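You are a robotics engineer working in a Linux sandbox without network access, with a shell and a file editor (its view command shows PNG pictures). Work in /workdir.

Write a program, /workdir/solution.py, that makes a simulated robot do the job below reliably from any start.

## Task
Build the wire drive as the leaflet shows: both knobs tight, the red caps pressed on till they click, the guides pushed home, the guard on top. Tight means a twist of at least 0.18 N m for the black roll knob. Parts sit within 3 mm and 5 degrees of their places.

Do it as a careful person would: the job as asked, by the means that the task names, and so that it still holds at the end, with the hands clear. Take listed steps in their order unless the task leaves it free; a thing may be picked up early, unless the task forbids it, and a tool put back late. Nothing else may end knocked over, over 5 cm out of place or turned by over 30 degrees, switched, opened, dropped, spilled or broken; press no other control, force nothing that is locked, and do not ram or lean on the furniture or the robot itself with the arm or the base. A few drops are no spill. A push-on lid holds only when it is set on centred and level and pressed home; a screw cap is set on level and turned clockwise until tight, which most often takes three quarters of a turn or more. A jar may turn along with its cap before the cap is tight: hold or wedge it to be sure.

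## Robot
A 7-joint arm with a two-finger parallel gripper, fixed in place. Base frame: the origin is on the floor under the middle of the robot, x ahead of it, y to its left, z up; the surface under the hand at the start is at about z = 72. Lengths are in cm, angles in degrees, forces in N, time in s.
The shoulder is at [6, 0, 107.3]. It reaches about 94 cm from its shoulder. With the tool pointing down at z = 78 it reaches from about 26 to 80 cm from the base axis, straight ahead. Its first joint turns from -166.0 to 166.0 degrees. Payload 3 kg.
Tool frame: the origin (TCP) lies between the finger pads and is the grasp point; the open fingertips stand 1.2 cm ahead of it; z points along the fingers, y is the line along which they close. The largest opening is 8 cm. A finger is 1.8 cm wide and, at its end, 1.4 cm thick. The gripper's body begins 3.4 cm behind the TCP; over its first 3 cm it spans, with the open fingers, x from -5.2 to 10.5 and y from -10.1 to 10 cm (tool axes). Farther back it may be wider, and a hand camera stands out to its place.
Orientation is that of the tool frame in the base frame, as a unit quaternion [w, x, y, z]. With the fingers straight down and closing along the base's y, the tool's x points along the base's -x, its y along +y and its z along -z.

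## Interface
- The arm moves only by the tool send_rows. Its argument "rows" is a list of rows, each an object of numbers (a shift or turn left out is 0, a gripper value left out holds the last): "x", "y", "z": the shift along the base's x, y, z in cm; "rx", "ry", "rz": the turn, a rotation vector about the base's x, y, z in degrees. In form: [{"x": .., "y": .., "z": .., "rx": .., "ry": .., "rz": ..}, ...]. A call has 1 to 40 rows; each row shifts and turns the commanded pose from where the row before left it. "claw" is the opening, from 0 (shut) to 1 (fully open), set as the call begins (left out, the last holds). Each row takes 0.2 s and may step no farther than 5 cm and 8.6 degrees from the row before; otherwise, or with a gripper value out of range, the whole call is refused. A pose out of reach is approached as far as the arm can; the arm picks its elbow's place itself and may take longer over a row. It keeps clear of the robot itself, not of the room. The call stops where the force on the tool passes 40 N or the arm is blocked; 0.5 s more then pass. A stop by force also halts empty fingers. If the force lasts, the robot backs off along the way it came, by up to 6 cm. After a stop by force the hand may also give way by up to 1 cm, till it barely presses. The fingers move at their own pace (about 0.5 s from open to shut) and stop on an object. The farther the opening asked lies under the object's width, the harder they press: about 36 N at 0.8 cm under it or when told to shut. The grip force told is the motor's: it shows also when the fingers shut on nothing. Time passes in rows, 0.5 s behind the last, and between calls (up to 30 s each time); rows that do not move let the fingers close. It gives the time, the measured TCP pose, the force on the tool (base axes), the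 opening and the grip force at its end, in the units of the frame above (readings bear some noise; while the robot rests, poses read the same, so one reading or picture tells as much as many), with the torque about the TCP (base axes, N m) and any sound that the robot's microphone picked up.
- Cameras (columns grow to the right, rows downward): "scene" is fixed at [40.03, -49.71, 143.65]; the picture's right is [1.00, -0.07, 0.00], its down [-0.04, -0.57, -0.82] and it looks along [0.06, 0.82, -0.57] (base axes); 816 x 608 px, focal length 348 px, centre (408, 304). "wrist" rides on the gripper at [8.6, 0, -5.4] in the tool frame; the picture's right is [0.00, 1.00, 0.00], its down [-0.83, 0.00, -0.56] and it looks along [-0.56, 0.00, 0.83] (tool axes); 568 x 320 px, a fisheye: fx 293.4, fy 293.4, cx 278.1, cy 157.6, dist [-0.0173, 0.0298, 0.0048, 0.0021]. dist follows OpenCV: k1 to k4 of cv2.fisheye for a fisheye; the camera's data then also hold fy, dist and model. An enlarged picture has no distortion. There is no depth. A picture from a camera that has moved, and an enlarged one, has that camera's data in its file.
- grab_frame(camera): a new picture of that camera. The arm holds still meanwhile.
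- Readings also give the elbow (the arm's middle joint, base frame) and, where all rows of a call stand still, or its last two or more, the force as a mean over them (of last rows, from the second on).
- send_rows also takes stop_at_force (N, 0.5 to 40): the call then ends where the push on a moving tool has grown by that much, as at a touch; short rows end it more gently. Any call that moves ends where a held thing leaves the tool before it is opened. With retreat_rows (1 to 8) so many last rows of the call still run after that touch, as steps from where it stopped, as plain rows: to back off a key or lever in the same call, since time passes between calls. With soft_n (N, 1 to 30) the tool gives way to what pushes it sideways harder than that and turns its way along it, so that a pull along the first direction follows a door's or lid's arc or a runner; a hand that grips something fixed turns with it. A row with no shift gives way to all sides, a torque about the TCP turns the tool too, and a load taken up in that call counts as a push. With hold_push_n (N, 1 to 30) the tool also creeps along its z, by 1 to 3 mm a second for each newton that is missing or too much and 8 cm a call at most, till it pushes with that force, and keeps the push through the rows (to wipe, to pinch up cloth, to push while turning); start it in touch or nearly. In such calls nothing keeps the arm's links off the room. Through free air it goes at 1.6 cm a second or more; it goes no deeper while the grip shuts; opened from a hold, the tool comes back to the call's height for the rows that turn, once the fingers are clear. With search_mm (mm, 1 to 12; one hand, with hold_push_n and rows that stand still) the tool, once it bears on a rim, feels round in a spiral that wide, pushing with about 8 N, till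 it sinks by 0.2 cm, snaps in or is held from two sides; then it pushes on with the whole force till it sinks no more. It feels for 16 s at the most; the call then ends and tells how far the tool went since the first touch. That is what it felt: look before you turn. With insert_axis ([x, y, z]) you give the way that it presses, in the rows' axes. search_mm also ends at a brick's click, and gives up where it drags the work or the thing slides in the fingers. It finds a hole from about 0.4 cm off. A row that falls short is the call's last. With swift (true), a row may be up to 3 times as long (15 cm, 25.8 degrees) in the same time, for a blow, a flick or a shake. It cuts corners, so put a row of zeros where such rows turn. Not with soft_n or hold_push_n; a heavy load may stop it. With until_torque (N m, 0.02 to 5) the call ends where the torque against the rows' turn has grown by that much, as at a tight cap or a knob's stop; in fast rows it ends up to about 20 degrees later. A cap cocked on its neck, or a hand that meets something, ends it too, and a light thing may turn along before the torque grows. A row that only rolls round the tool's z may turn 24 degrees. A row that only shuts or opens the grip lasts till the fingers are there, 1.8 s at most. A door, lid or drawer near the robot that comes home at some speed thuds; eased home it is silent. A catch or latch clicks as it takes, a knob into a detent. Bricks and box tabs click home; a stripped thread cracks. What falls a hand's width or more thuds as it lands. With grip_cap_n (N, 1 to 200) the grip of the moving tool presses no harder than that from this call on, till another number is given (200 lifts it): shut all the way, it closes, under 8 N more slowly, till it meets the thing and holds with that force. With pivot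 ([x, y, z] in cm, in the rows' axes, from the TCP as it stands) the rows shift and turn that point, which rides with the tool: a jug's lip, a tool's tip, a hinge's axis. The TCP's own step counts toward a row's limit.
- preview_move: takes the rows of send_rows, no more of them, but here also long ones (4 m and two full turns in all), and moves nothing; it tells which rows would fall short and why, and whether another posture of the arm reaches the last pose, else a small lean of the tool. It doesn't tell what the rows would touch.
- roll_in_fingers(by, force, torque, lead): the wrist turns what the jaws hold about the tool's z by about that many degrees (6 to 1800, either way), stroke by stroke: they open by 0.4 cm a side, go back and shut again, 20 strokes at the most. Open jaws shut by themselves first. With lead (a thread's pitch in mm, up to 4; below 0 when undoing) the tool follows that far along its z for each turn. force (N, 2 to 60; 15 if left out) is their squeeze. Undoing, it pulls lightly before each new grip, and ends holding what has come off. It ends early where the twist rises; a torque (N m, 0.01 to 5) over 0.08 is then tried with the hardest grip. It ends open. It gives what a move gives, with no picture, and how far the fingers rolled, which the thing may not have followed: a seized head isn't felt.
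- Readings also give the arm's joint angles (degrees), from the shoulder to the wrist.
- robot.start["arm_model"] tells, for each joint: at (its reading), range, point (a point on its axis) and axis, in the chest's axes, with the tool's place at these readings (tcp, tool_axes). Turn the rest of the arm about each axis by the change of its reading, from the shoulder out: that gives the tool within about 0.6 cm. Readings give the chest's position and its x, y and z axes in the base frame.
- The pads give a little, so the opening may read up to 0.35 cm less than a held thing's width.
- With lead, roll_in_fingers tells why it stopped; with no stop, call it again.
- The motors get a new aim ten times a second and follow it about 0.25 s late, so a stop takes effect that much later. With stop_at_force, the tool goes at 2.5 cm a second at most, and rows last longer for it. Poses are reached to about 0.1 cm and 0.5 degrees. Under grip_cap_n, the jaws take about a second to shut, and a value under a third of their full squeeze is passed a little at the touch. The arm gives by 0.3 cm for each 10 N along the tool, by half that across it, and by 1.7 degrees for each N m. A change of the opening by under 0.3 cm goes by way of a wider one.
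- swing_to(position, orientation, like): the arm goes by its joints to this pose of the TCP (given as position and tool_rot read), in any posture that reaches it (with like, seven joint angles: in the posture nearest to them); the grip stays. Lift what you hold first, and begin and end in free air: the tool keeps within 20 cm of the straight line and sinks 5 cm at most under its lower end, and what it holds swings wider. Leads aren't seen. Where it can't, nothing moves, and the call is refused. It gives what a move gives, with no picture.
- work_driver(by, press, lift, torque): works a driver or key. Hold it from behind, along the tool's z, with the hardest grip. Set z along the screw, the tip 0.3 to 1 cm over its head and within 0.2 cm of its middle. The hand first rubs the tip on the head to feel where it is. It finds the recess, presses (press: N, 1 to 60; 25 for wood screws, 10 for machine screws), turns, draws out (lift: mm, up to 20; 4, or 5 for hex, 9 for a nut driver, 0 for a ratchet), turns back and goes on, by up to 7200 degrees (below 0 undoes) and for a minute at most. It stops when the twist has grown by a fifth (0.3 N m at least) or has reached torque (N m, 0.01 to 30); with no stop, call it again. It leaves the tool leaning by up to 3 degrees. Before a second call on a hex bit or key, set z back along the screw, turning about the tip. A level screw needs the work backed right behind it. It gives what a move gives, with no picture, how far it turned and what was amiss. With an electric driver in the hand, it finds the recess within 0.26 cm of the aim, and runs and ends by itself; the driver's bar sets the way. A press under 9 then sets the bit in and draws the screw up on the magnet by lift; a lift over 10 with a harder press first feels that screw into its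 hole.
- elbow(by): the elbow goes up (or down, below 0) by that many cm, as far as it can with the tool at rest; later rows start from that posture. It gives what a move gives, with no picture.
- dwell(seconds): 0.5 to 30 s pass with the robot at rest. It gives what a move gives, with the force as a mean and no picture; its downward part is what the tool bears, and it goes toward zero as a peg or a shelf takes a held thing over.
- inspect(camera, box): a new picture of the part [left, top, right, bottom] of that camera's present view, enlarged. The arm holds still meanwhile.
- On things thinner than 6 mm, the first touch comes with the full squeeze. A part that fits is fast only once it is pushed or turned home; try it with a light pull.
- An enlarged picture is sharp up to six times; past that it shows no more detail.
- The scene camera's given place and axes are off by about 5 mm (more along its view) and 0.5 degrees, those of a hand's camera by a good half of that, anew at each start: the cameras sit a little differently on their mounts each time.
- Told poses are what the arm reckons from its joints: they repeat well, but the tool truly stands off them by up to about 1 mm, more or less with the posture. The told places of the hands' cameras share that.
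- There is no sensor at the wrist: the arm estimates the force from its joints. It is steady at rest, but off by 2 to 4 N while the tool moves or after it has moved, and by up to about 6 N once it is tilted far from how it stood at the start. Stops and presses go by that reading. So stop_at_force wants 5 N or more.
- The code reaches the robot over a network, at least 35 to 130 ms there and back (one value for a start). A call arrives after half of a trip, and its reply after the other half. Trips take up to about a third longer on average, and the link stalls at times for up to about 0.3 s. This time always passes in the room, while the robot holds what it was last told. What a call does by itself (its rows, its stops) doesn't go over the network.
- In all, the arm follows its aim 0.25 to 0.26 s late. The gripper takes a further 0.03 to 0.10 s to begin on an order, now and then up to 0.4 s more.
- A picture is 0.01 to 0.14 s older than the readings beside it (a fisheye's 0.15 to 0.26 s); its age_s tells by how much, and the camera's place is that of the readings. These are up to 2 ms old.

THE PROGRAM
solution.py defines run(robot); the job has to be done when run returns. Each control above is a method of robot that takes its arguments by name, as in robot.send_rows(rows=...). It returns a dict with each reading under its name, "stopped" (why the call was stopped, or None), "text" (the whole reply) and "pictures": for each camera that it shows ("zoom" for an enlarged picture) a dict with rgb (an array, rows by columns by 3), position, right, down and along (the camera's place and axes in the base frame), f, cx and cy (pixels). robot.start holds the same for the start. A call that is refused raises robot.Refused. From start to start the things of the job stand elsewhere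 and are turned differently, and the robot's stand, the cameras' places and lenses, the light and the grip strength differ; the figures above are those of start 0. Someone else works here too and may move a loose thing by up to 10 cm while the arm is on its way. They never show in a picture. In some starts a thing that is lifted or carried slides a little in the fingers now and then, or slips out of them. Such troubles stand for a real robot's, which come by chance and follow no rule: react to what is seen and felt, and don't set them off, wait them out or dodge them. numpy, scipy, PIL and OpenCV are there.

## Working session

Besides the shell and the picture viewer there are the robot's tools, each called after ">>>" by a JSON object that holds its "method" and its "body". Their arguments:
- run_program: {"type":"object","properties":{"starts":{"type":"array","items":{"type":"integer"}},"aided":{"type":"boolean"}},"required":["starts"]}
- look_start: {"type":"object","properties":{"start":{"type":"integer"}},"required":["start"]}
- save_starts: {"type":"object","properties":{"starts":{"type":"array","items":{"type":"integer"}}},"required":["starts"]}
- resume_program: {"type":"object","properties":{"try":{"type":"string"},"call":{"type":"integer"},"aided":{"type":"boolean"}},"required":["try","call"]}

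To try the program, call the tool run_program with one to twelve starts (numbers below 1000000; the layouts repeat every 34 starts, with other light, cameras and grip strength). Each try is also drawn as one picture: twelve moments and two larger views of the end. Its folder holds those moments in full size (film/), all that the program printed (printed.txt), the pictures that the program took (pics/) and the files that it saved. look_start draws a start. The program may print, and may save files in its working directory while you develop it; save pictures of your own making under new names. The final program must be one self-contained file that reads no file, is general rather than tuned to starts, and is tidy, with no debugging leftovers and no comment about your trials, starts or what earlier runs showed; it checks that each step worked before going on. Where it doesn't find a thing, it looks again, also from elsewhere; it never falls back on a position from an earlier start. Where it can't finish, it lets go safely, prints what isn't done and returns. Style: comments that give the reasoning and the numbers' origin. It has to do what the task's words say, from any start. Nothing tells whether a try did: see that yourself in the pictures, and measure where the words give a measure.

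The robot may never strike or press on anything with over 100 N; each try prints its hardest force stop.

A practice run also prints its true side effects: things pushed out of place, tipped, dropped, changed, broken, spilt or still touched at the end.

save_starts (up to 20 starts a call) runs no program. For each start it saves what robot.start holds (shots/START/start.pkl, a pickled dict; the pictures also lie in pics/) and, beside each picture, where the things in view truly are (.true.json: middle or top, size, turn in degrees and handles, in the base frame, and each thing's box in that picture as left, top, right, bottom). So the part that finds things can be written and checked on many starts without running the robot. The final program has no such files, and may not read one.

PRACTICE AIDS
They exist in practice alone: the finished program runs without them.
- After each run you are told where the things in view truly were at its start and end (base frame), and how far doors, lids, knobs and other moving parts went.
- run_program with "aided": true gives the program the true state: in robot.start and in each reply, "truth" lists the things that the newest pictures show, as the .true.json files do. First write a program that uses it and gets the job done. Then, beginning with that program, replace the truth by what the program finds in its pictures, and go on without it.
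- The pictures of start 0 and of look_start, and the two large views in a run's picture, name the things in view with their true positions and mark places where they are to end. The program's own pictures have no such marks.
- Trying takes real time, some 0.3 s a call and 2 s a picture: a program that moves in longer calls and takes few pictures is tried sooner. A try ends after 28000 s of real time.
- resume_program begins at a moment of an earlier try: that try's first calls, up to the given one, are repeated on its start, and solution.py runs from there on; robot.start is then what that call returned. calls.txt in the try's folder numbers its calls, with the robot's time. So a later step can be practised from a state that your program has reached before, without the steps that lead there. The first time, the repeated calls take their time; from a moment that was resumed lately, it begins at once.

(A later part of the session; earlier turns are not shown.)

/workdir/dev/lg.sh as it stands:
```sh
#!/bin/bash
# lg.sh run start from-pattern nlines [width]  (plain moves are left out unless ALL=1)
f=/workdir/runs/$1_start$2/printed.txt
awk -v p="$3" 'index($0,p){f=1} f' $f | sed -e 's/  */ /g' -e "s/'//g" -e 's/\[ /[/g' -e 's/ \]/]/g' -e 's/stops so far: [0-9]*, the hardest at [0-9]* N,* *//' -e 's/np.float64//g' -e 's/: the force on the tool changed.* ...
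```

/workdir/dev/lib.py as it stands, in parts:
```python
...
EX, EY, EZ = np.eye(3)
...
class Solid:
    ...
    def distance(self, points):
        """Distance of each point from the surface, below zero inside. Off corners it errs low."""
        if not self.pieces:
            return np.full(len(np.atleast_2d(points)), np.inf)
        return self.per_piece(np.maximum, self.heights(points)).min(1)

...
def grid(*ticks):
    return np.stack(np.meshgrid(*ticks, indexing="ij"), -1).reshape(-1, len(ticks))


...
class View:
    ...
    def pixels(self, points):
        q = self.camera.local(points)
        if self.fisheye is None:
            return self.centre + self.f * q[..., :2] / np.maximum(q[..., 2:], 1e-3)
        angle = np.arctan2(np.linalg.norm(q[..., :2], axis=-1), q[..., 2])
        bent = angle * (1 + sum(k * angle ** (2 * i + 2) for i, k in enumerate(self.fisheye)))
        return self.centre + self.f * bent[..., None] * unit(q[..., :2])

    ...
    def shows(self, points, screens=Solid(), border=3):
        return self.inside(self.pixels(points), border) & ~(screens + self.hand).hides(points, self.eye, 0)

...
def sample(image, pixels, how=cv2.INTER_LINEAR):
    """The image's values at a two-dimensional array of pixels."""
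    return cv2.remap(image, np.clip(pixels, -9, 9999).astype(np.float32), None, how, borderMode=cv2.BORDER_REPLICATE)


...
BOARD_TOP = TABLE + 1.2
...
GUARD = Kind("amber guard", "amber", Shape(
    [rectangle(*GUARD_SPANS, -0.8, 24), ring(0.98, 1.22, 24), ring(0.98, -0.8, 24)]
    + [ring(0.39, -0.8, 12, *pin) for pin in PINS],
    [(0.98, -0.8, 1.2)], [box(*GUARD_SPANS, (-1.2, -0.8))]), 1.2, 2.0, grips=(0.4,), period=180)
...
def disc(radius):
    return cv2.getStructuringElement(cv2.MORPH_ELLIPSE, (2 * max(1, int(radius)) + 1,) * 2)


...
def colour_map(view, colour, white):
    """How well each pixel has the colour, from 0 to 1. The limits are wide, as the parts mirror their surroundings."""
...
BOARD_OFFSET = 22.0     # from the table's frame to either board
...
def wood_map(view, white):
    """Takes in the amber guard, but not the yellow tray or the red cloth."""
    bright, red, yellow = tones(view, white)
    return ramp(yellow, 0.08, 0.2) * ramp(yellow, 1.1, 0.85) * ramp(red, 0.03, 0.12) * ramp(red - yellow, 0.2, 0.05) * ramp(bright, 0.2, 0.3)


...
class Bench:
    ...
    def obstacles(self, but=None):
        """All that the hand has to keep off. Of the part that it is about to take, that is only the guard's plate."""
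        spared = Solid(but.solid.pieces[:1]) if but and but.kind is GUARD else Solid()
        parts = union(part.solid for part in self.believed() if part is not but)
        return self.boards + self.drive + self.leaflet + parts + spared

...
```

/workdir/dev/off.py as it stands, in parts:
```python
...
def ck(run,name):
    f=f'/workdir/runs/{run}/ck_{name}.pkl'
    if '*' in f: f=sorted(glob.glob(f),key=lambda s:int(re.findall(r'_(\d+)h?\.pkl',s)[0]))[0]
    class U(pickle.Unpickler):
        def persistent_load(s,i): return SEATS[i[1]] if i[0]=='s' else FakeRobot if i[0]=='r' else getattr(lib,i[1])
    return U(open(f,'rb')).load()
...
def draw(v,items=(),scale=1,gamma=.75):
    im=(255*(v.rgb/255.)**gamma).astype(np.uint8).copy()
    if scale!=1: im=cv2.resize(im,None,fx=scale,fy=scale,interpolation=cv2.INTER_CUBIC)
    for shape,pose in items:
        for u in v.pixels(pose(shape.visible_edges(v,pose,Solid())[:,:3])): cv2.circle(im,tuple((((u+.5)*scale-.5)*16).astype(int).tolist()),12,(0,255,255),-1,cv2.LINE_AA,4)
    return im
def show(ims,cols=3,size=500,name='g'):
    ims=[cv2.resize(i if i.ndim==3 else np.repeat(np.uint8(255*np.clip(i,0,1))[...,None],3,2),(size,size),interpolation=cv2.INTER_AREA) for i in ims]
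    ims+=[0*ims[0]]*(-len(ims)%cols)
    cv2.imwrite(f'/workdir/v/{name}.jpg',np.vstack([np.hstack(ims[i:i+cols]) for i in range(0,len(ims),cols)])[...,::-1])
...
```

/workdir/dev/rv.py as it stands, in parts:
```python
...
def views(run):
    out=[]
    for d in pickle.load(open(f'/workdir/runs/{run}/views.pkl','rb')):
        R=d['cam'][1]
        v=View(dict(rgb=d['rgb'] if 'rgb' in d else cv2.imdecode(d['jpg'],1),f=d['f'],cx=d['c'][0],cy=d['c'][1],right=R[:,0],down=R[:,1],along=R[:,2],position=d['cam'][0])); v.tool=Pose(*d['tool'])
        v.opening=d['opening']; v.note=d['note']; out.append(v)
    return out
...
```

```bash
cd /workdir; cat src/20_view.py src/25_fit.py src/30_models.py
```

```text
# ---------------------------------------------------------------------------
# Pictures
# ---------------------------------------------------------------------------

class View:
    """One picture with its camera's pose (the told one unless another is given) and the hand in it."""

    def __init__(self, picture, camera=None, hand=Solid()):
        self.rgb, self.hand = picture["rgb"], hand
        self.f, self.centre = picture["f"], np.array([picture["cx"], picture["cy"]])
        self.fisheye = picture.get("dist")
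        axes = np.array([picture[k] for k in ("right", "down", "along")], float).T
        self.camera = camera or Pose(picture["position"], Rotation.from_matrix(axes).as_matrix())
        self.size = np.array(self.rgb.shape[1::-1])
        self.known_slopes = {}

    def within(self, frame):
        """The same picture, with the camera's place given in another frame."""
        view = copy(self)
        view.camera, view.hand = frame.inverse() * self.camera, self.hand.placed(frame.inverse())
        return view

    @property
    def eye(self):
        return self.camera.p

    def pixels(self, points):
        q = self.camera.local(points)
        if self.fisheye is None:
            return self.centre + self.f * q[..., :2] / np.maximum(q[..., 2:], 1e-3)
        angle = np.arctan2(np.linalg.norm(q[..., :2], axis=-1), q[..., 2])
        bent = angle * (1 + sum(k * angle ** (2 * i + 2) for i, k in enumerate(self.fisheye)))
        return self.centre + self.f * bent[..., None] * unit(q[..., :2])

    def shifted_pixels(self, points, shifts):
        """The points' pixels in an undistorted picture, with a row for each shift."""
        x, y, z = np.float32(self.camera.local(points).T[:, None]) + np.float32(shifts @ self.camera.R).T[..., None]
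        zoom = np.float32(self.f) / np.maximum(z, 1e-3)
        return np.stack([x * zoom, y * zoom], -1) + np.float32(self.centre)

    def inside(self, pixels, border=3):
        return ((pixels > border) & (pixels < self.size - 1 - border)).all(-1)

    def shows(self, points, screens=Solid(), border=3):
        return self.inside(self.pixels(points), border) & ~(screens + self.hand).hides(points, self.eye, 0)

    def on_plane(self, pixels, z):
        """Where the rays of an undistorted picture meet the level plane at z."""
        q = (np.asarray(pixels, float) - self.centre) / self.f
        rays = np.concatenate([q, np.ones_like(q[..., :1])], -1) @ self.camera.R.T
        return self.eye + rays * (z - self.eye[2]) / np.minimum(rays[..., 2:], -1e-3)

    def scale(self, point):
        """Pixels per cm at that point."""
        return self.f / max(self.camera.local(point)[2], 1.0)

    @cached_property
    def smooth(self):
        # The root evens out contrast, so that edges between dark faces count too.
        return cv2.GaussianBlur(np.sqrt(self.rgb.astype(np.float32) + 4), (0, 0), 1.0)

    def slopes(self, blur):
        """Products of the blurred picture's slopes (xx, yy, xy), from which the contrast
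        across any direction follows."""
        if blur not in self.known_slopes:
            image = cv2.GaussianBlur(self.smooth, (0, 0), blur) * blur
            dx, dy = (cv2.Sobel(image, -1, *order, ksize=1) for order in ((1, 0), (0, 1)))
            self.known_slopes[blur] = np.stack([(dx * dx).sum(2), (dy * dy).sum(2), (dx * dy).sum(2)], -1) / 4
        return self.known_slopes[blur]

    def project_edges(self, edges):
        """Pixels of edge samples and the edges' normals in the picture."""
        at = self.pixels(edges[..., :3])
        along = unit(self.pixels(edges[..., :3] + 0.01 * edges[..., 3:]) - at)
        return at, along[..., ::-1] * [1, -1]

    def find_edges(self, at, normal, reach):
        """Distance along each normal to the best edge within reach, and its strength."""
        steps = np.arange(-reach - 1, reach + 1.01, 0.5)
        across = at[:, None] + steps[:, None] * normal[:, None]
        along = (normal[:, ::-1] * [1, -1])[:, None]
        profile = np.mean([sample(self.smooth, across + k * along, cv2.INTER_CUBIC) for k in (-2, 0, 2)], 0)
        slope = np.linalg.norm(profile[:, 2:] - profile[:, :-2], axis=2)
        mid = slope[:, 1:-1]
        merit = ((mid >= slope[:, 2:]) & (mid > slope[:, :-2])) * mid * np.exp(-(steps[2:-2] / reach) ** 2)
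        rows, best = np.arange(len(at)), merit.argmax(1)
        before, peak, after = (slope[rows, best + k] for k in range(3))
        fine = np.clip(0.25 * (before - after) / np.minimum(before - 2 * peak + after, -1e-6), -0.25, 0.25)
        return steps[best + 2] + fine, peak * (merit.max(1) > 0)


def sample(image, pixels, how=cv2.INTER_LINEAR):
    """The image's values at a two-dimensional array of pixels."""
    return cv2.remap(image, np.clip(pixels, -9, 9999).astype(np.float32), None, how, borderMode=cv2.BORDER_REPLICATE)


# ---------------------------------------------------------------------------
# Fitting shapes to pictures
# ---------------------------------------------------------------------------

class Shape:
    """A thing's solid and its sharp edges. `walls` are its upright cylinders
    (radius, from, to, x, y), whose outline depends on where the eye is."""

    def __init__(self, edges, walls=(), solids=()):
        self.edges, self.walls, self.body = np.vstack(edges), walls, union(solids)
        self.solid = self.body + union(cylinder(*wall) for wall in walls)

    def visible_edges(self, view, pose, screens):
        """The edge samples that the view shows past the screens, in the thing's own frame."""
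        eye = pose.local(view.eye)
        edges = np.vstack([self.edges] + [flanks(eye, *wall) for wall in self.walls])
        edges = edges[view.inside(view.pixels(pose(edges[:, :3])))]
        edges = edges[~self.solid.hides(edges[:, :3], eye, -0.02)]      # shrunk, to spare its own edges
        return edges[~(screens + view.hand).hides(pose(edges[:, :3]), view.eye, 0.04)]


class Pairing:
    """A shape's edges, each paired with the best edge near it in one picture."""

    def __init__(self, view, shape, pose, reach, screens):
        self.view, self.reach = view, max(2.5, reach * view.scale(pose.p))
        edges = shape.visible_edges(view, pose, screens)
        at, self.normal = view.project_edges(moved_edges(pose, edges))
        offset, strength = view.find_edges(at, self.normal, self.reach) if len(edges) else np.zeros((2, 0))
        self.points, self.found = edges[:, :3], at + offset[:, None] * self.normal
        self.weight = np.clip((strength - 0.08) / 0.3, 0, 1)     # grain stays under 0.08

    def misses(self, pose):
        return ((self.view.pixels(pose(self.points)) - self.found) * self.normal).sum(1)

    def agreement(self, pose):
        """For each edge sample, from 0 to 1: whether the picture has an edge right there."""
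        return np.sqrt(self.weight) * np.exp(-(self.misses(pose) / (0.6 * self.reach)) ** 2)


def nudged(pose, x):
    """The pose shifted and turned about its origin by x, in the base's axes."""
    return Pose(pose.p + x[:3], turn(x[3:]) @ pose.R)


def fit(shape, pose, views, spread, reaches, screens=Solid()):
    """Moves a shape till its edges lie on those in the views, looking for them within
    ever smaller reaches. `spread` says how far each of its six freedoms may be off.
    Returns the pose and the share of its edges that the pictures bear out."""
    x, spread = np.zeros(6), np.maximum(spread, 1e-5)
    for reach in reaches:
        pairs = [Pairing(view, shape, nudged(pose, x), reach, screens) for view in views]
        weight = np.concatenate([pair.weight for pair in pairs])
        if len(weight) < 8:
            return pose, 0.0
        width = np.concatenate([np.full(len(pair.weight), pair.reach / 3) for pair in pairs])

        def misses(y):
            return np.concatenate([pair.misses(nudged(pose, y)) for pair in pairs]) / width

        miss = misses(x)
        slope = np.array([misses(x + 1e-3 * step) - miss for step in np.eye(6)]).T / 1e-3
        change = np.zeros(6)
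        for _ in range(5):
            # Far-off pairs are mostly mistaken ones, so they count less and less.
            trust = 0.3 * weight / (1 + (miss + slope @ change) ** 2) ** 2
            change = -np.linalg.solve(slope.T @ (slope * trust[:, None]) + np.diag(spread ** -2.0),
                                      slope.T @ (trust * miss) + x / spread ** 2)
        x += change
    pose = nudged(pose, x)
    # A glimpse of one or two edges proves little, however well they match.
    return pose, float(sum(pair.agreement(pose).sum() for pair in pairs) / max(len(weight), 40))


def rate_shifts(shape, pose, view, shifts, blur, screens=Solid()):
    """Rates each shift of a shape by how much edge the picture has under its edges."""
    edges = moved_edges(pose, shape.visible_edges(view, pose, screens))
    if len(edges) < 8:
        return np.zeros(len(shifts))
    normal = view.project_edges(edges)[1]
    slopes = sample(view.slopes(max(1, round(blur * view.scale(pose.p)))), view.shifted_pixels(edges[:, :3], shifts))
    across = np.einsum("snk,nk->sn", slopes, np.float32(np.c_[normal ** 2, 2 * normal.prod(1)]))
    return np.tanh(np.sqrt(abs(across))).mean(1)


# ---------------------------------------------------------------------------
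# The things. Their sizes were measured in close-up pictures, the order of work is the leaflet's.
# ---------------------------------------------------------------------------

TABLE = 72.0
BOARD_TOP = TABLE + 1.2
PLATE_TOP = TABLE + 6.2
ALONG_X = Pose(R=turn(EY * 90))     # lays a shape's z along x
SHAFTS = [(-3.4, -2.03), (3.4, -2.03)]
AXLES = [(-3.4, 2.03), (3.4, 2.03)]
PINS = [(-7.2, -4.2), (7.2, 4.2)]
WIRE_HEIGHT = 1.0
BOSS_FACE = 7.4


def housing_shape():
    """Its origin is the middle of the plate's top; x runs from IN to OUT, y towards the motor."""
    plate = (-8.5, 8.5), (-5.5, 5.5)
    arrow = [(-1.79, -4.92), (1.82, -4.92), (1.82, -5.28), (2.7, -4.8), (1.82, -4.32), (1.82, -4.68), (-1.79, -4.68)]
    edges = [rectangle(*plate, 0, 24), rectangle(*plate, -1, 8), rectangle((-0.835, 0.835), (-0.535, 0.535), 0, 8),
             polygon(arrow, 0, 5)]
    motor = cylinder(2.0, 5.0, 11.8).placed(Pose([0, 0, -3.4], turn(EX * -90)))
    solids = [box(*plate, (-1, 0)), box((-7, 7), (-5, 5), (-6, -1), 2), box((-8.5, 8.5), (-6, 6), (-6.2, -5.8)), motor]
    walls = []
    for x, y in SHAFTS:
        hexagonal = hexagon(1.2, 1.335, 3, x, y)
        edges += [hexagonal, ring(0.183, 2.59, 12, x, y)]
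        solids += [cylinder(0.62, 0, 1.335, x, y)]
        walls += [(0.3, 1.7, 2.45, x, y)]
    for x, y in AXLES:
        edges += [ring(1.0, 0.39, 24, x, y), ring(0.293, 2.47, 12, x, y)]
        solids += [cylinder(1.0, 0, 0.39, x, y)]
        walls += [(0.49, 0.39, 1.7, x, y), (0.4, 1.7, 2.35, x, y)]
    for side in (-1, 1):
        boss = (side * 6.01, side * 7.39), (-1.185, 1.185), (0, 2.16)
        edges += [cuboid(*boss, 5)] + [moved_edges(ALONG_X, ring(0.464, x, 12, -WIRE_HEIGHT)) for x in boss[0]]
        solids += [box(*boss)]
    for x, y in grid((-7.2, 7.2), (-4.2, 4.2)):
        edges += [ring(0.6, 5.0, 20, x, y)]
        walls += [(0.6, 0, 5.0, x, y)]
    for x, y in PINS:
        edges += [ring(0.175, 6.0, 10, x, y)]
        walls += [(0.35, 5.0, 5.6, x, y)]
        solids += [cylinder(0.2, 5.6, 6.0, x, y)]
    return Shape(edges, walls, solids)


def board_shape(fittings):
    """Its origin is the middle of its top; y runs away from the robot."""
    spans = (-8.5, 8.5), (-13.5, 13.5)
    return Shape([rectangle(*spans, 0, 30)], solids=[box(*spans, (-1.2, 0))] + fittings)


def peg(x, y, collar, radius, height):
    return cylinder(1.2, 0, collar, x, y) + cylinder(radius, collar, height, x, y)


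def rails(x, y):
    return box((x - 0.8, x + 0.8), (y - 1.1, y + 1.1), (0, 0.3))


def leaflet_shape():
    """Its origin is the middle of its foot. The sheet leans back from there, on a prop."""
    ruled = [((-20.1, y), (20.1, y)) for y in (0.9, 9.9, 18.9)] + [((x, 0.9), (x, 27.9)) for x in (-20.1, -10.05, 20.1)]
    ruled += [((x, 9.9), (x, 27.9)) for x in (0, 10.05)] + [((5, 0.9), (5, 9.9))]
    edges = [rectangle((-21, 21), (0, 30.6), 0, 24)] + [line([*a, 0], [*b, 0], 12) for a, b in ruled]
    tent = convex(np.vstack([grid((-21, 21), (0.2, 19.3), [0]), grid((-21, 21), [15.7], [LEAFLET_HEIGHT])]), 2)
    return Shape([moved_edges(SHEET, np.vstack(edges))], solids=[tent])


LEAFLET_HEIGHT = 26.5
SHEET = Pose([0, 0, 0.2], turn(EX * 59.4))
LEAFLET = leaflet_shape()
HOUSING = housing_shape()
ROLL_BOARD = board_shape(
    [peg(x, -10, 0.75, 0.6, 1.4) + peg(x, -3.5, 0.6, 0.5, 1.4) + cylinder(0.3, 0, 0.8, x, 3.5) for x in (-4.2, 4.2)]
    + [box((2.7, 5.7), (8.8, 11.2), (0, 1.0)), rails(-5.1, 10.1)])
GUARD_BOARD = board_shape(
    [peg(x, -10, 0.5, 0.4, 1.1) for x in (-4.5, 4.5)] + [rails(1.1, -4)]
    + [box((x - 0.4, x + 0.4), (3, 11), (0, 0.75)) for x in (-5, 5)])


@dataclass(eq=False)
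class Kind:
    """A sort of part. Its origin is its middle, and it goes into its seat along its -z."""
    name: str
    colour: str
    shape: Shape
    half_height: float
    width: float            # across the jaws
    grips: tuple = (0.0,)   # where along its z the pads may take it, the best first
    period: float = 0       # degrees about z after which it is the same; 0 if round
    reversible: bool = False        # whether both ends are alike
    rests: tuple = (0,)     # tilts from upright at which it can be put down, the most useful first
    steady: float = 20      # degrees off level from which it settles when let go: half its tipping angle
    patch: np.ndarray = None        # outline of its coloured part, if that isn't all of it

    @cached_property
    def reach(self):
        return np.linalg.norm(self.shape.solid.wire, axis=1).max()

    @cached_property
    def narrowest(self):
        """The least opening with which the jaws can stand on it, upright or lying."""
        return min(self.width, 2 * self.half_height) if 90 in self.rests else self.width

    @cached_property
    def outline(self):
        return self.shape.solid.wire if self.patch is None else self.patch


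def guide_shape():
    tip = convex(np.vstack([ring(0.45, -1.5, 16)[:, :3], ring(0.2, -2.135, 16)[:, :3]]))
    return Shape([ring(0.746, 2.135, 28), ring(0.746, 0.16, 28), ring(0.2, -2.135, 12)],
                 [(0.746, 0.16, 2.135), (0.45, -1.5, 0.16)], [tip])


BLOCK_SPANS = (-0.775, 0.775), (-0.48, 0.48), (-1.88, 1.88)     # to the middle of its rounded edges
GUARD_SPANS = (-8.2, 8.2), (-5.2, 5.2)

BLOCK = Kind("brass guide block", "brass", Shape(
    [cuboid(*BLOCK_SPANS, 9)] + [moved_edges(ALONG_X, ring(0.12, x, 8)) for x in BLOCK_SPANS[0]],
    solids=[box(*BLOCK_SPANS)]), 1.9, 1.0, grips=(1.0,), period=180, reversible=True, rests=(0, 90), steady=7)
WASHER = Kind("brass thrust washer", "brass", Shape(
    [ring(r, z, n) for r, n in ((1.385, 36), (0.828, 24)) for z in (-0.2, 0.2)], [(1.385, -0.2, 0.2)]),
    0.2, 2.8, reversible=True)
DRIVE_ROLL = Kind("blue drive roll", "blue", Shape(
    [e for z in (-1, 1) for e in (ring(2.0, 0.533 * z, 48), ring(1.5, 0.6 * z, 24), hexagon(1.235, 0.6 * z, 5))],
    [(2.0, -0.533, 0.533)]),
    0.6, 4.0, period=60, reversible=True, patch=ring(1.5, 0.6, 24)[:, :3])
KNOB = Kind("black roll knob", "black", Shape(
    [ring(0.978, -1.376, 36), ring(0.526, -1.39, 12), lobes(1.214, 0.06, 0.0), lobes(1.214, 0.06, 1.376)],
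    [(0.978, -1.376, 0.0)], [cylinder(1.23, 0, 1.376)]),
    1.4, 2.5, grips=(0.7,), period=45, rests=(0, 90, 180), steady=15)
PRESSURE_ROLL = Kind("black pressure roll", "black", Shape(
    [e for z in (-1, 1) for e in (ring(1.997, 0.57 * z, 48), ring(0.62, 0.6 * z, 20))], [(1.997, -0.57, 0.57)]),
    0.6, 4.0, reversible=True)
CAP = Kind("red axle cap", "red", Shape(
    [ring(0.884, -0.638, 36), ring(0.523, -0.638, 16), ring(0.91, 0.288, 12), ring(0.91, 0.546, 24),
     ring(0.751, 0.688, 36)],
    [(0.9, -0.638, 0.546)], [cylinder(0.751, 0.546, 0.688)]), 0.69, 1.8, rests=(0, 90, 180))
INLET_GUIDE, OUTLET_GUIDE = (Kind(name, colour, guide_shape(), 2.14, 1.5, grips=(1.75, 2.35), rests=(90,), steady=12)
                             for name, colour in (("white inlet guide", "white"), ("brass outlet guide", "brass")))
GUARD = Kind("amber guard", "amber", Shape(
    [rectangle(*GUARD_SPANS, -0.8, 24), ring(0.98, 1.22, 24), ring(0.98, -0.8, 24)]
    + [ring(0.39, -0.8, 12, *pin) for pin in PINS],
    [(0.98, -0.8, 1.2)], [box(*GUARD_SPANS, (-1.2, -0.8))]), 1.2, 2.0, grips=(0.4,), period=180)
GUIDES = INLET_GUIDE, OUTLET_GUIDE
LOOSE_KINDS = [BLOCK, WASHER, DRIVE_ROLL, KNOB, PRESSURE_ROLL, CAP, INLET_GUIDE, OUTLET_GUIDE]


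@dataclass(eq=False)
class Seat:
    """Where a part belongs in the housing's frame. It goes in from `run` out along its z, meets
    the close fit at `rim`, and may be let go at `drop`: to slide home by its weight, or to be pushed."""
    kind: Kind
    pose: Pose
    run: float
    rim: float
    drop: float = 0.0

    @property
    def solid(self):
        return self.kind.shape.solid.placed(self.pose)


SEATS = (
    [Seat(BLOCK, Pose([0, 0, 0.9]), 1.0, 1.0)]
    + [Seat(WASHER, Pose([x, y, 0.2]), 2.6, 1.35, 0.6) for x, y in SHAFTS]
    + [Seat(DRIVE_ROLL, Pose([x, y, WIRE_HEIGHT]), 2.2, 0.95, 0.5) for x, y in SHAFTS]
    + [Seat(KNOB, Pose([x, y, 3.0]), 1.0, 1.0) for x, y in SHAFTS]
    + [Seat(PRESSURE_ROLL, Pose([x, y, WIRE_HEIGHT]), 2.1, 2.1, 0.9) for x, y in AXLES]
    + [Seat(CAP, Pose([x, y, 2.3]), 0.9, 0.9) for x, y in AXLES]
    + [Seat(kind, Pose([side * (BOSS_FACE - 0.16), 0, WIRE_HEIGHT], turn(EY * side * 90)), 2.3, 1.7, 1.26)
       for kind, side in ((INLET_GUIDE, -1), (OUTLET_GUIDE, 1))]
    + [Seat(GUARD, Pose([0, 0, 6.2]), 1.0, 1.0)])


# The hand, in the tool frame.

def pad_edges(opening):
    """The dark pads' borders that the wrist camera sees."""
    edges = []
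    for side in (-1, 1):
        def at(x, y, z):
            return [x, side * (opening / 2 + y), z]
        edges += [line(at(0.87, 0.932, -0.5), at(0.87, 0.932, 0.85), 14),
                  line(at(-0.83, 0.812, -0.56), at(0.82, 0.812, -0.56), 14),
                  line(at(-0.86, 0.12, -0.56), at(-0.86, 0.7, -0.56), 8),
                  line(at(0.87, 0.12, 0.95), at(0.87, 0.8, 0.95), 8)]
    return Shape(edges)


# Their outlines were felt by touching a pin.
FINGER = (box((-0.9, 0.9), (0, 1.4), (-0.6, 1.2))
          + convex(np.vstack([grid((-0.9, 0.9), (0.8, 1.45), [-0.5]), grid((-1.0, 1.0), (1.1, 2.35), [-2.1]),
                              grid((-1.1, 1.1), (1.3, 2.9), [-3.4])])))
CAMERA_OUTLINE = (7.6, -5.3), (9.7, -4.85), (10.6, -5.2), (11.1, -6.9), (10.6, -8.2), (7.6, -8.2)      # x, z
PALM = (convex(np.vstack([grid((-1.75, 1.75), (-9.6, 9.6), [-3.4]), grid((-2.05, 2.05), (-10.2, 10.2), [-4.6]),
                          grid((-2.5, 2.5), (-10.2, 10.2), [-6.4]), grid((-3.1, 3.1), (-10.2, 10.2), [-10.6])]), 0.6)
        + box((-5.2, -2.9), (-1.6, 1.6), (-7.8, -4.3), 1.0)
        + convex(np.vstack([grid([x], (-1.5, 1.5), [z]) for x, z in CAMERA_OUTLINE]), 1.0)
        + box((3.0, 9.5), (-1.5, 1.5), (-12, -7.5), 2.0)        # its stalk
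        + cylinder(5.5, -24, -10.6))


FINGER_SKIN, PALM_SKIN = FINGER.skin(0.5), PALM.skin(1.0)


def jaws(opening):
    return [level([0, side * opening / 2, 0], 90 - side * 90) for side in (-1, 1)]


def fingers(opening):
    return union(FINGER.placed(jaw) for jaw in jaws(opening))


def finger_skin(opening):
    return np.vstack([jaw(FINGER_SKIN) for jaw in jaws(opening)])
```

```bash
cd /workdir; for s in 104 110 111 114 118 124 150 156; do echo "== $s"; grep -E "twist|screwed|=== [56] " runs/025_start$s/printed.txt | sed -e 's/  */ /g' | awk '{ if ($0 ~ /twist/) {for(i=1;i<=NF;i++) if($i=="twist") printf "%s(%s) ", $(i+1), $(i+3)} else if ($0 ~ /screwed/) print "|" ; }'; done; dev/lg.sh 025 114 "=== 0" 90 170 | grep -E "STOP|stop|SETBACK|force|40" | head
```

```text
== 104
0.003(27.5) 0.282(28.1) 0.321(27.9) |
-0.059(27.9) 0.178(28.0) 0.244(28.0) |
== 110
0.012(35.3) 0.388(34.8) 0.334(35.0) |
0.022(34.6) 0.351(35.1) 0.334(35.6) |
== 111
0.163(21.0) 0.337(21.2) 0.352(20.9) |
0.148(20.9) 0.369(21.6) 0.346(20.7) |
== 114
0.112(22.4) 0.348(22.4) 0.362(21.9) |
0.115(22.0) 0.407(22.3) 0.476(21.7) |
== 118
0.088(35.7) 0.474(36.0) 0.407(35.6) |
0.089(35.8) 0.223(35.6) 0.423(36.2) |
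== 124
-0.008(31.3) 0.257(31.3) 0.249(31.1) |
0.021(31.1) 0.252(30.6) 0.292(30.9) |
== 150
0.111(21.5) 0.256(21.9) 0.298(22.0) |
0.097(21.9) 0.324(22.1) 0.307(21.5) |
== 156
-0.081(29.9) 0.119(30.2) 0.073(29.7) |
-0.123(30.2) 0.119(29.8) 0.132(30.2) |
[13.8] found #3 10.7s [(bluroll, 0.92, [1.85, 51.9, 73.73], 0), (brawasher, 0.86, [5.89, 39.26, 74.2], 0), (blaroll, 0.85, [25.36, 40.67, 72.57], 0), (blaknob, 0.82, [-0.
[13.8] found #4 8.7s [(bluroll, 0.94, [1.91, 51.9, 73.73], 0), (blaroll, 0.87, [25.44, 40.6, 72.57], 0), (bluroll, 0.87, [16.11, 33.94, 72.53], 0), (brawasher, 0.83, [5.9
[13.8] found #5 12.2s [(blaroll, 0.9, [50.72, 35.67, 72.57], 0), (blaroll, 0.8, [25.48, 40.87, 72.57], 0), (braguide, 0.77, [46.92, 47.52, 73.95], 90), (redcap, 0.72, [35
[94.2] plan 38.17 [2.156 57.687 74.822] yaw 90 lean 50 [-0.048 0. 1.723] askew 40 1.3s
[115.1] put down [46.521 40.613 75.057]
[118.0] found #16 1.9s [(brablock, 0.8, [46.32, 40.67, 75.08], 0), (braguide, 0.77, [46.9, 47.55, 73.95], 90)]
[118.0] plan 0.57 [46.328 40.667 76.458] yaw -241 lean 0 [0. -0. 1.38] askew 0 2.2s
[138.8] n=6 {stop_at_force: 8} -> [23.96 50.51 81.68] err [0.059 0.004 0.896] F [2.3 -0.3 0.5] op 0.97 | [stopped in row 3
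[145.3] n=6 {stop_at_force: 8} -> [23.56 50.57 81.69] err [-0.009 -0.004 1.057] F [1.7 1. 0.9] op 0.97 | [stopped in row 4
[152.1] n=6 {stop_at_force: 8} -> [24.22 50.57 81.7] err [0.041 -0.001 0.824] F [-0.4 -1. 0.] op 0.97 | [stopped in row 4
```

```bash
cd /workdir; grep -n -E "passed|40 N|4[0-9] N" runs/025_start114/printed.txt | cut -c1-330 | head -5; grep -n SETBACK runs/025_start114/printed.txt runs/025_start110/printed.txt| cut -c1-200
```

```text
317:[ 656.2]    send_rows n=9 {} -> [20.76 48.27 82.68] err [ 0.186 -0.28  -0.042] F [ 1.3 -2.   1.6] M [0.25, 0.19, 0.31] op 2.46 | ['stops so far: 1, the hardest at 40 N', 'stopped in row 7: the force on the tool passed its limit at 40 N (the readings are from after the stop); the c']
318:[ 657.0]    send_rows n=1 {} -> [20.74 48.23 82.68] err [-0.02 -0.04  0.  ] F [ 0.4 -0.8 -0.1] M [0.25, 0.17, 0.26] op 2.46 | ['stops so far: 1, the hardest at 40 N']
319:[ 657.8]    send_rows n=1 {} -> [20.72 48.2  82.65] err [-0.036 -0.062 -0.03 ] F [-0.7 -5.5 -0.2] M [0.07, 0.19, 0.52] op 2.46 | ['stops so far: 1, the hardest at 40 N']
320:[ 658.6]    send_rows n=1 {} -> [20.68 48.18 82.65] err [-0.071 -0.086 -0.025] F [-0.3 -5.   0.9] M [0.11, 0.23, 0.34] op 2.46 | ['stops so far: 1, the hardest at 40 N']
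321:[ 659.4]    send_rows n=1 {} -> [20.68 48.13 82.66] err [-0.058 -0.134 -0.005] F [ 0.4 -7.2  1.4] M [0.24, 0.13, 0.12] op 2.46 | ['stops so far: 1, the hardest at 40 N']
runs/025_start114/printed.txt:90:[ 204.0] SETBACK it does not go in
runs/025_start114/printed.txt:147:[ 270.8] SETBACK it does not go in
runs/025_start114/printed.txt:209:[ 369.8] SETBACK it does not go in
runs/025_start110/printed.txt:72:[ 132.8] SETBACK it does not go in
runs/025_start110/printed.txt:237:[ 664.0] SETBACK the hand did not get there
runs/025_start110/printed.txt:291:[ 729.4] SETBACK the hand did not get there
```

```bash
cd /workdir; sed -n 296,345p runs/025_start114/printed.txt | sed -e 's/  */ /g' -e "s/'//g" -e 's/stops so far: [0-9]*, the hardest at [0-9]* N,* *//' | cut -c1-170; grep -n "" runs/025_start114/calls.txt | awk -F'[ :]+' '1' | grep -E " 6(4[0-9]|5[0-7])\.[0-9]" | cut -c1-170
```

```text
[ 524.3] housing #94 True a=0.78 [24.097 50.635 78.193] [-0.1 0.1 -0.3]
[ 524.3] seated #94 a=0.80 [-0.016 0.019 -0.014] [-0.1 -0.3 -0.4]
[ 524.3] === 5 black roll knob 
[ 527.4] found #95 0.5s [(blaknob, 0.85, [-0.67, 67.09, 73.37], 0)]
[ 527.4] plan 0.17 [-0.666 67.089 74.45 ] yaw -218 lean 0 [0. 0. 1.08] askew 0 0.9s
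[ 536.5] hold #97 a=0.69 open 2.5 [0.007 0.004 1.108] axis [-0.015 -0.002 -1. ] spin -30.0
[ 536.5] grip 22.3
[ 536.5] seating 0.19 yaw -173 drop 0.0
[ 539.2] hold #98 a=0.88 open 2.5 [-0.018 0.004 1.129] axis [-0.025 -0.001 -1. ] spin -30.0
[ 539.2] housing #98 True a=0.79 [23.943 50.552 78.159] [-0.1 0.1 -0.3]
[ 541.5] hold #99 a=0.83 open 2.5 [0.013 0.006 1.105] axis [-0.02 -0.001 -1. ] spin -30.0
[ 541.5] housing #99 True a=0.74 [24.018 50.534 78.159] [-0.1 0.1 -0.4]
[ 542.6] proud 1.25 F [0.3 0.5 0.4]
[ 544.2] send_rows n=6 {stop_at_force: 8} -> [20.58 48.54 82.85] err [-0.037 -0.006 0.513] F [1.1 0.9 1. ] M [0.04, 0.22, 0.21] op 2.5 | [stopped in row 5: the force on t
[ 544.2] hold #100 a=0.78 open 2.5 [0.031 0.007 1.102] axis [-0.038 -0. -0.999] spin -30.0
[ 544.2] proud 0.57 F [1.1 0.9 1. ]
[ 544.2] entered black roll knob | -0.001 0.001
[ 544.2] sweep [np.int64(-205), np.int64(70)]
[ 553.2] sweep [np.int64(0), np.int64(275)]
[ 570.0] twist 0.112 grip 22.4 [20.61 48.54 82.7 ]
[ 647.5] twist 0.348 grip 22.4 [20.52 48.43 82.62]
[ 656.2] send_rows n=9 {} -> [20.76 48.27 82.68] err [ 0.186 -0.28 -0.042] F [ 1.3 -2. 1.6] M [0.25, 0.19, 0.31] op 2.46 | [stopped in row 7: the force on the tool passed
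[ 657.0] send_rows n=1 {} -> [20.74 48.23 82.68] err [-0.02 -0.04 0. ] F [ 0.4 -0.8 -0.1] M [0.25, 0.17, 0.26] op 2.46 | []
[ 657.8] send_rows n=1 {} -> [20.72 48.2 82.65] err [-0.036 -0.062 -0.03 ] F [-0.7 -5.5 -0.2] M [0.07, 0.19, 0.52] op 2.46 | []
[ 658.6] send_rows n=1 {} -> [20.68 48.18 82.65] err [-0.071 -0.086 -0.025] F [-0.3 -5. 0.9] M [0.11, 0.23, 0.34] op 2.46 | []
[ 659.4] send_rows n=1 {} -> [20.68 48.13 82.66] err [-0.058 -0.134 -0.005] F [ 0.4 -7.2 1.4] M [0.24, 0.13, 0.12] op 2.46 | []
[ 660.2] send_rows n=1 {} -> [20.63 48.14 82.65] err [-0.095 -0.119 -0.006] F [-1.3 -4.7 2.2] M [-0.09, 0.44, 0.47] op 2.46 | []
[ 661.0] send_rows n=1 {} -> [20.57 48.16 82.64] err [-0.14 -0.089 -0.001] F [-2.1 -5.3 0.9] M [0.04, 0.21, 0.37] op 2.46 | []
[ 661.8] send_rows n=1 {} -> [20.54 48.15 82.63] err [-0.148 -0.097 -0.006] F [-4.9 -6.8 1.6] M [0.21, 0.22, 0.28] op 2.46 | []
[ 662.6] send_rows n=1 {} -> [20.49 48.19 82.63] err [-0.183 -0.058 0.005] F [-5.7 -1.9 -0.2] M [0.34, 0.14, 0.49] op 2.46 | []
[ 663.4] send_rows n=1 {} -> [20.49 48.13 82.61] err [-0.164 -0.112 -0.017] F [-4.4 -6.5 1.6] M [0.14, 0.26, 0.48] op 2.46 | []
[ 664.2] send_rows n=1 {} -> [20.45 48.18 82.61] err [-0.184 -0.059 -0.004] F [-5.6 -6.4 3.4] M [0.09, 0.05, 0.57] op 2.5 | []
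[ 665.0] send_rows n=1 {} -> [20.43 48.22 82.6 ] err [-0.184 -0.027 0.007] F [-6.4 -3.4 1. ] M [0.12, 0.19, 0.29] op 2.46 | []
[ 665.8] send_rows n=1 {} -> [20.42 48.3 82.62] err [-0.176 0.049 0.031] F [-4.4 -1.7 0.7] M [0.33, 0.31, 0.16] op 2.46 | []
[ 665.8] twist 0.362 grip 21.9 [20.42 48.3 82.62]
[ 667.2] send_rows n=1 {claw: 0.375} -> [20.41 48.3 82.63] err [-0.164 0.034 0.039] F [ 1.9 1. -0.4] M [0.2, 0.25, 0.01] op 2.96 | []
[ 668.0] send_rows n=1 {} -> [20.7 48.5 82.71] err [ 0.112 -0.033 0.001] F [-2. 0.3 -0.6] M [0.02, 0.17, 0.11] op 3.04 | []
[ 668.9] send_rows n=1 {claw: 0.375, grip_cap_n: 200} -> [20.7 48.5 82.71] err [ 0.09 -0.026 0.001] F [-1.8 0.6 -1.5] M [-0.02, 0.17, 0.15] op 3.04 | []
[ 668.9] screwed 1
[ 670.0] send_rows n=2 {} -> [20.86 48.53 84.77] err [0.232 0.009 0.061] F [1. 1.3 0.6] M [-0.06, 0.13, 0.12] op 2.96 | []
[ 671.0] send_rows n=2 {} -> [20.84 48.52 88.74] err [ 0.165 -0.003 0.019] F [ 1.7 0.3 -0.3] M [0.1, 0.21, -0.01] op 2.96 | []
[ 671.0] housing #101 True a=0.63 [23.947 50.461 78.159] [-0.1 0.1 -1.3]
[ 671.0] seated #101 a=0.81 [-0.014 0.007 -0.075] [ 0.1 -0.1 0.2]
[ 671.0] === 6 black roll knob 
[ 674.2] send_rows n=11 {claw: 1.0} -> [ 4.41 33.39 83.22] err [0.079 0.097 0.045] F [ 1.3 0.9 -0.7] M [0.09, 0.24, 0.28] op 7.96 | []
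[ 674.2] found #102 1.3s [(blaknob, 0.8, [2.49, 33.73, 73.37], 0), (blaknob, 0.45, [-3.14, 29.84, 73.13], 84)]
[ 674.2] plan 0.24 [ 2.491 33.732 74.599] yaw -218 lean 0 [-0. -0. 1.23] askew 0 1.7s
[ 677.4] send_rows n=3 {claw: np.float64(0.425)} -> [ 2.55 33.74 79.59] err [ 0.059 0.008 -0.009] F [ 1.5 -0.4 1.6] M [0.23, 0.34, 0.26] op 3.43 | []
[ 678.5] send_rows n=1 {} -> [ 2.54 33.8 78.34] err [ 0.04 0.058 -0.053] F [ 1.5 2.1 -0.8] M [0.02, 0.22, -0.02] op 3.43 | []
[ 680.7] send_rows n=8 {stop_at_force: 8} -> [ 2.57 33.8 74.62] err [0.07 0.058 0.027] F [2. 0.2 0. ] M [0.22, 0.35, 0.28] op 3.43 | []
578:578 640.3 s send_rows
579:579 641.1 s send_rows
580:580 641.9 s send_rows
581:581 642.7 s send_rows
582:582 643.5 s send_rows
583:583 644.3 s send_rows
584:584 645.1 s send_rows
585:585 645.9 s send_rows
586:586 646.7 s send_rows
587:587 647.5 s send_rows
588:588 648.8 s send_rows
589:589 649.6 s send_rows
590:590 652.6 s send_rows
591:591 653.4 s send_rows
592:592 654.4 s send_rows
593:593 656.2 s send_rows
594:594 657.0 s send_rows
595:595 657.8 s send_rows
```

```bash
cd /workdir; export OMP_NUM_THREADS=1 OPENBLAS_NUM_THREADS=1
cat > /tmp/c.py <<'E'
from off import *
import json
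def clutter2(table, views, white, known):
    u, v = np.arange(-56, 57), np.arange(-24, 36)
    cells = grid(u, v)
    tops = np.where(cells[:, 0] < 0, 4.2, 8.5)
    bare = [np.float32(np.maximum(wood_map(view, white), colour_map(view, "table", white))) for view in views]
    large = 0
    for heights in (1 + 0 * tops, tops - 3):
        points = table(np.c_[cells, heights])
        taken = (known.distance(points) > 0.6) & (abs(cells[:, 0]) > BOARD_OFFSET + 6)
        for view, free in zip(views, bare):
            taken &= ~view.shows(points, known) | (sample(free, view.pixels(points[None]))[0] < 0.5)
        large |= cv2.morphologyEx(np.uint8(taken).reshape(len(u), -1), cv2.MORPH_OPEN, np.ones((5, 5), np.uint8))
    points = table(np.c_[cells, tops])
    return points[(cv2.dilate(large, disc(1)).ravel() > 0) & (known.distance(points * [1, 1, 0] + EZ * BOARD_TOP) > 0.6)]
ims=[]
for run in ['025_start110','025_start111','025_start114','025_start124']:
    b=ck(run,'survey1'); bench=b.bench; views=[view(run,i) for i in range(1,7)]
    keep=bench.loose; bench.loose=[p for p in keep if p.kind is GUARD]
    c=clutter2(bench.table,views,b.white,bench.obstacles()); bench.loose=keep
    for v in (views[0],views[4]):
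        im=draw(v)
        for pts,col,dz in ((c,(255,0,255),-2.5),(bench.clutter,(0,255,0),-2.5)):
            for q in v.pixels(pts+EZ*dz): cv2.circle(im,tuple(q.astype(int).tolist()),2 if col[0] else 1,col,-1)
        ims.append(im)
    print(run,len(c),len(bench.clutter))
show(ims,4,480)
E
PYTHONPATH=dev python3 /tmp/c.py
```

```text
Traceback (most recent call last):
  File "/tmp/c.py", line 1, in <module>
    from off import *
  File "/workdir/dev/off.py", line 2, in <module>
    import lib
  File "/workdir/dev/lib.py", line 8, in <module>
    import cv2
ModuleNotFoundError: No module named 'cv2'
```

View /workdir/v/g.jpg

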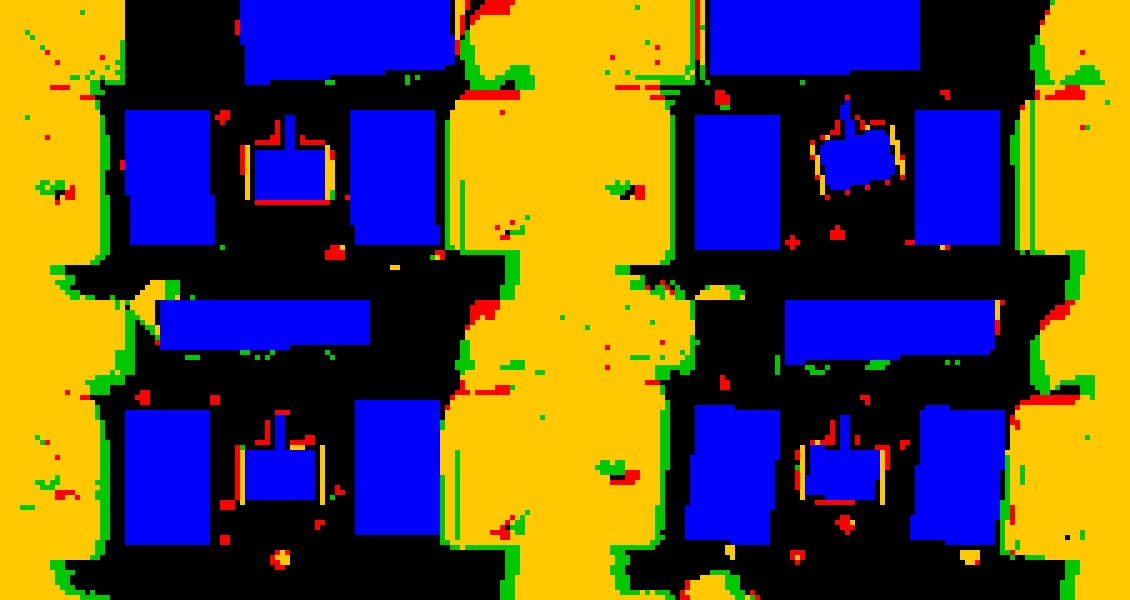

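```bash
cd /workdir; export OMP_NUM_THREADS=1 OPENBLAS_NUM_THREADS=1; echo $PYTHONPATH; PYTHONPATH=$PYTHONPATH:/workdir/dev python3 /tmp/c.py
```

```text
025_start110 2564 2375
025_start111 2503 2348
025_start114 2475 2358
025_start124 2570 2405
```

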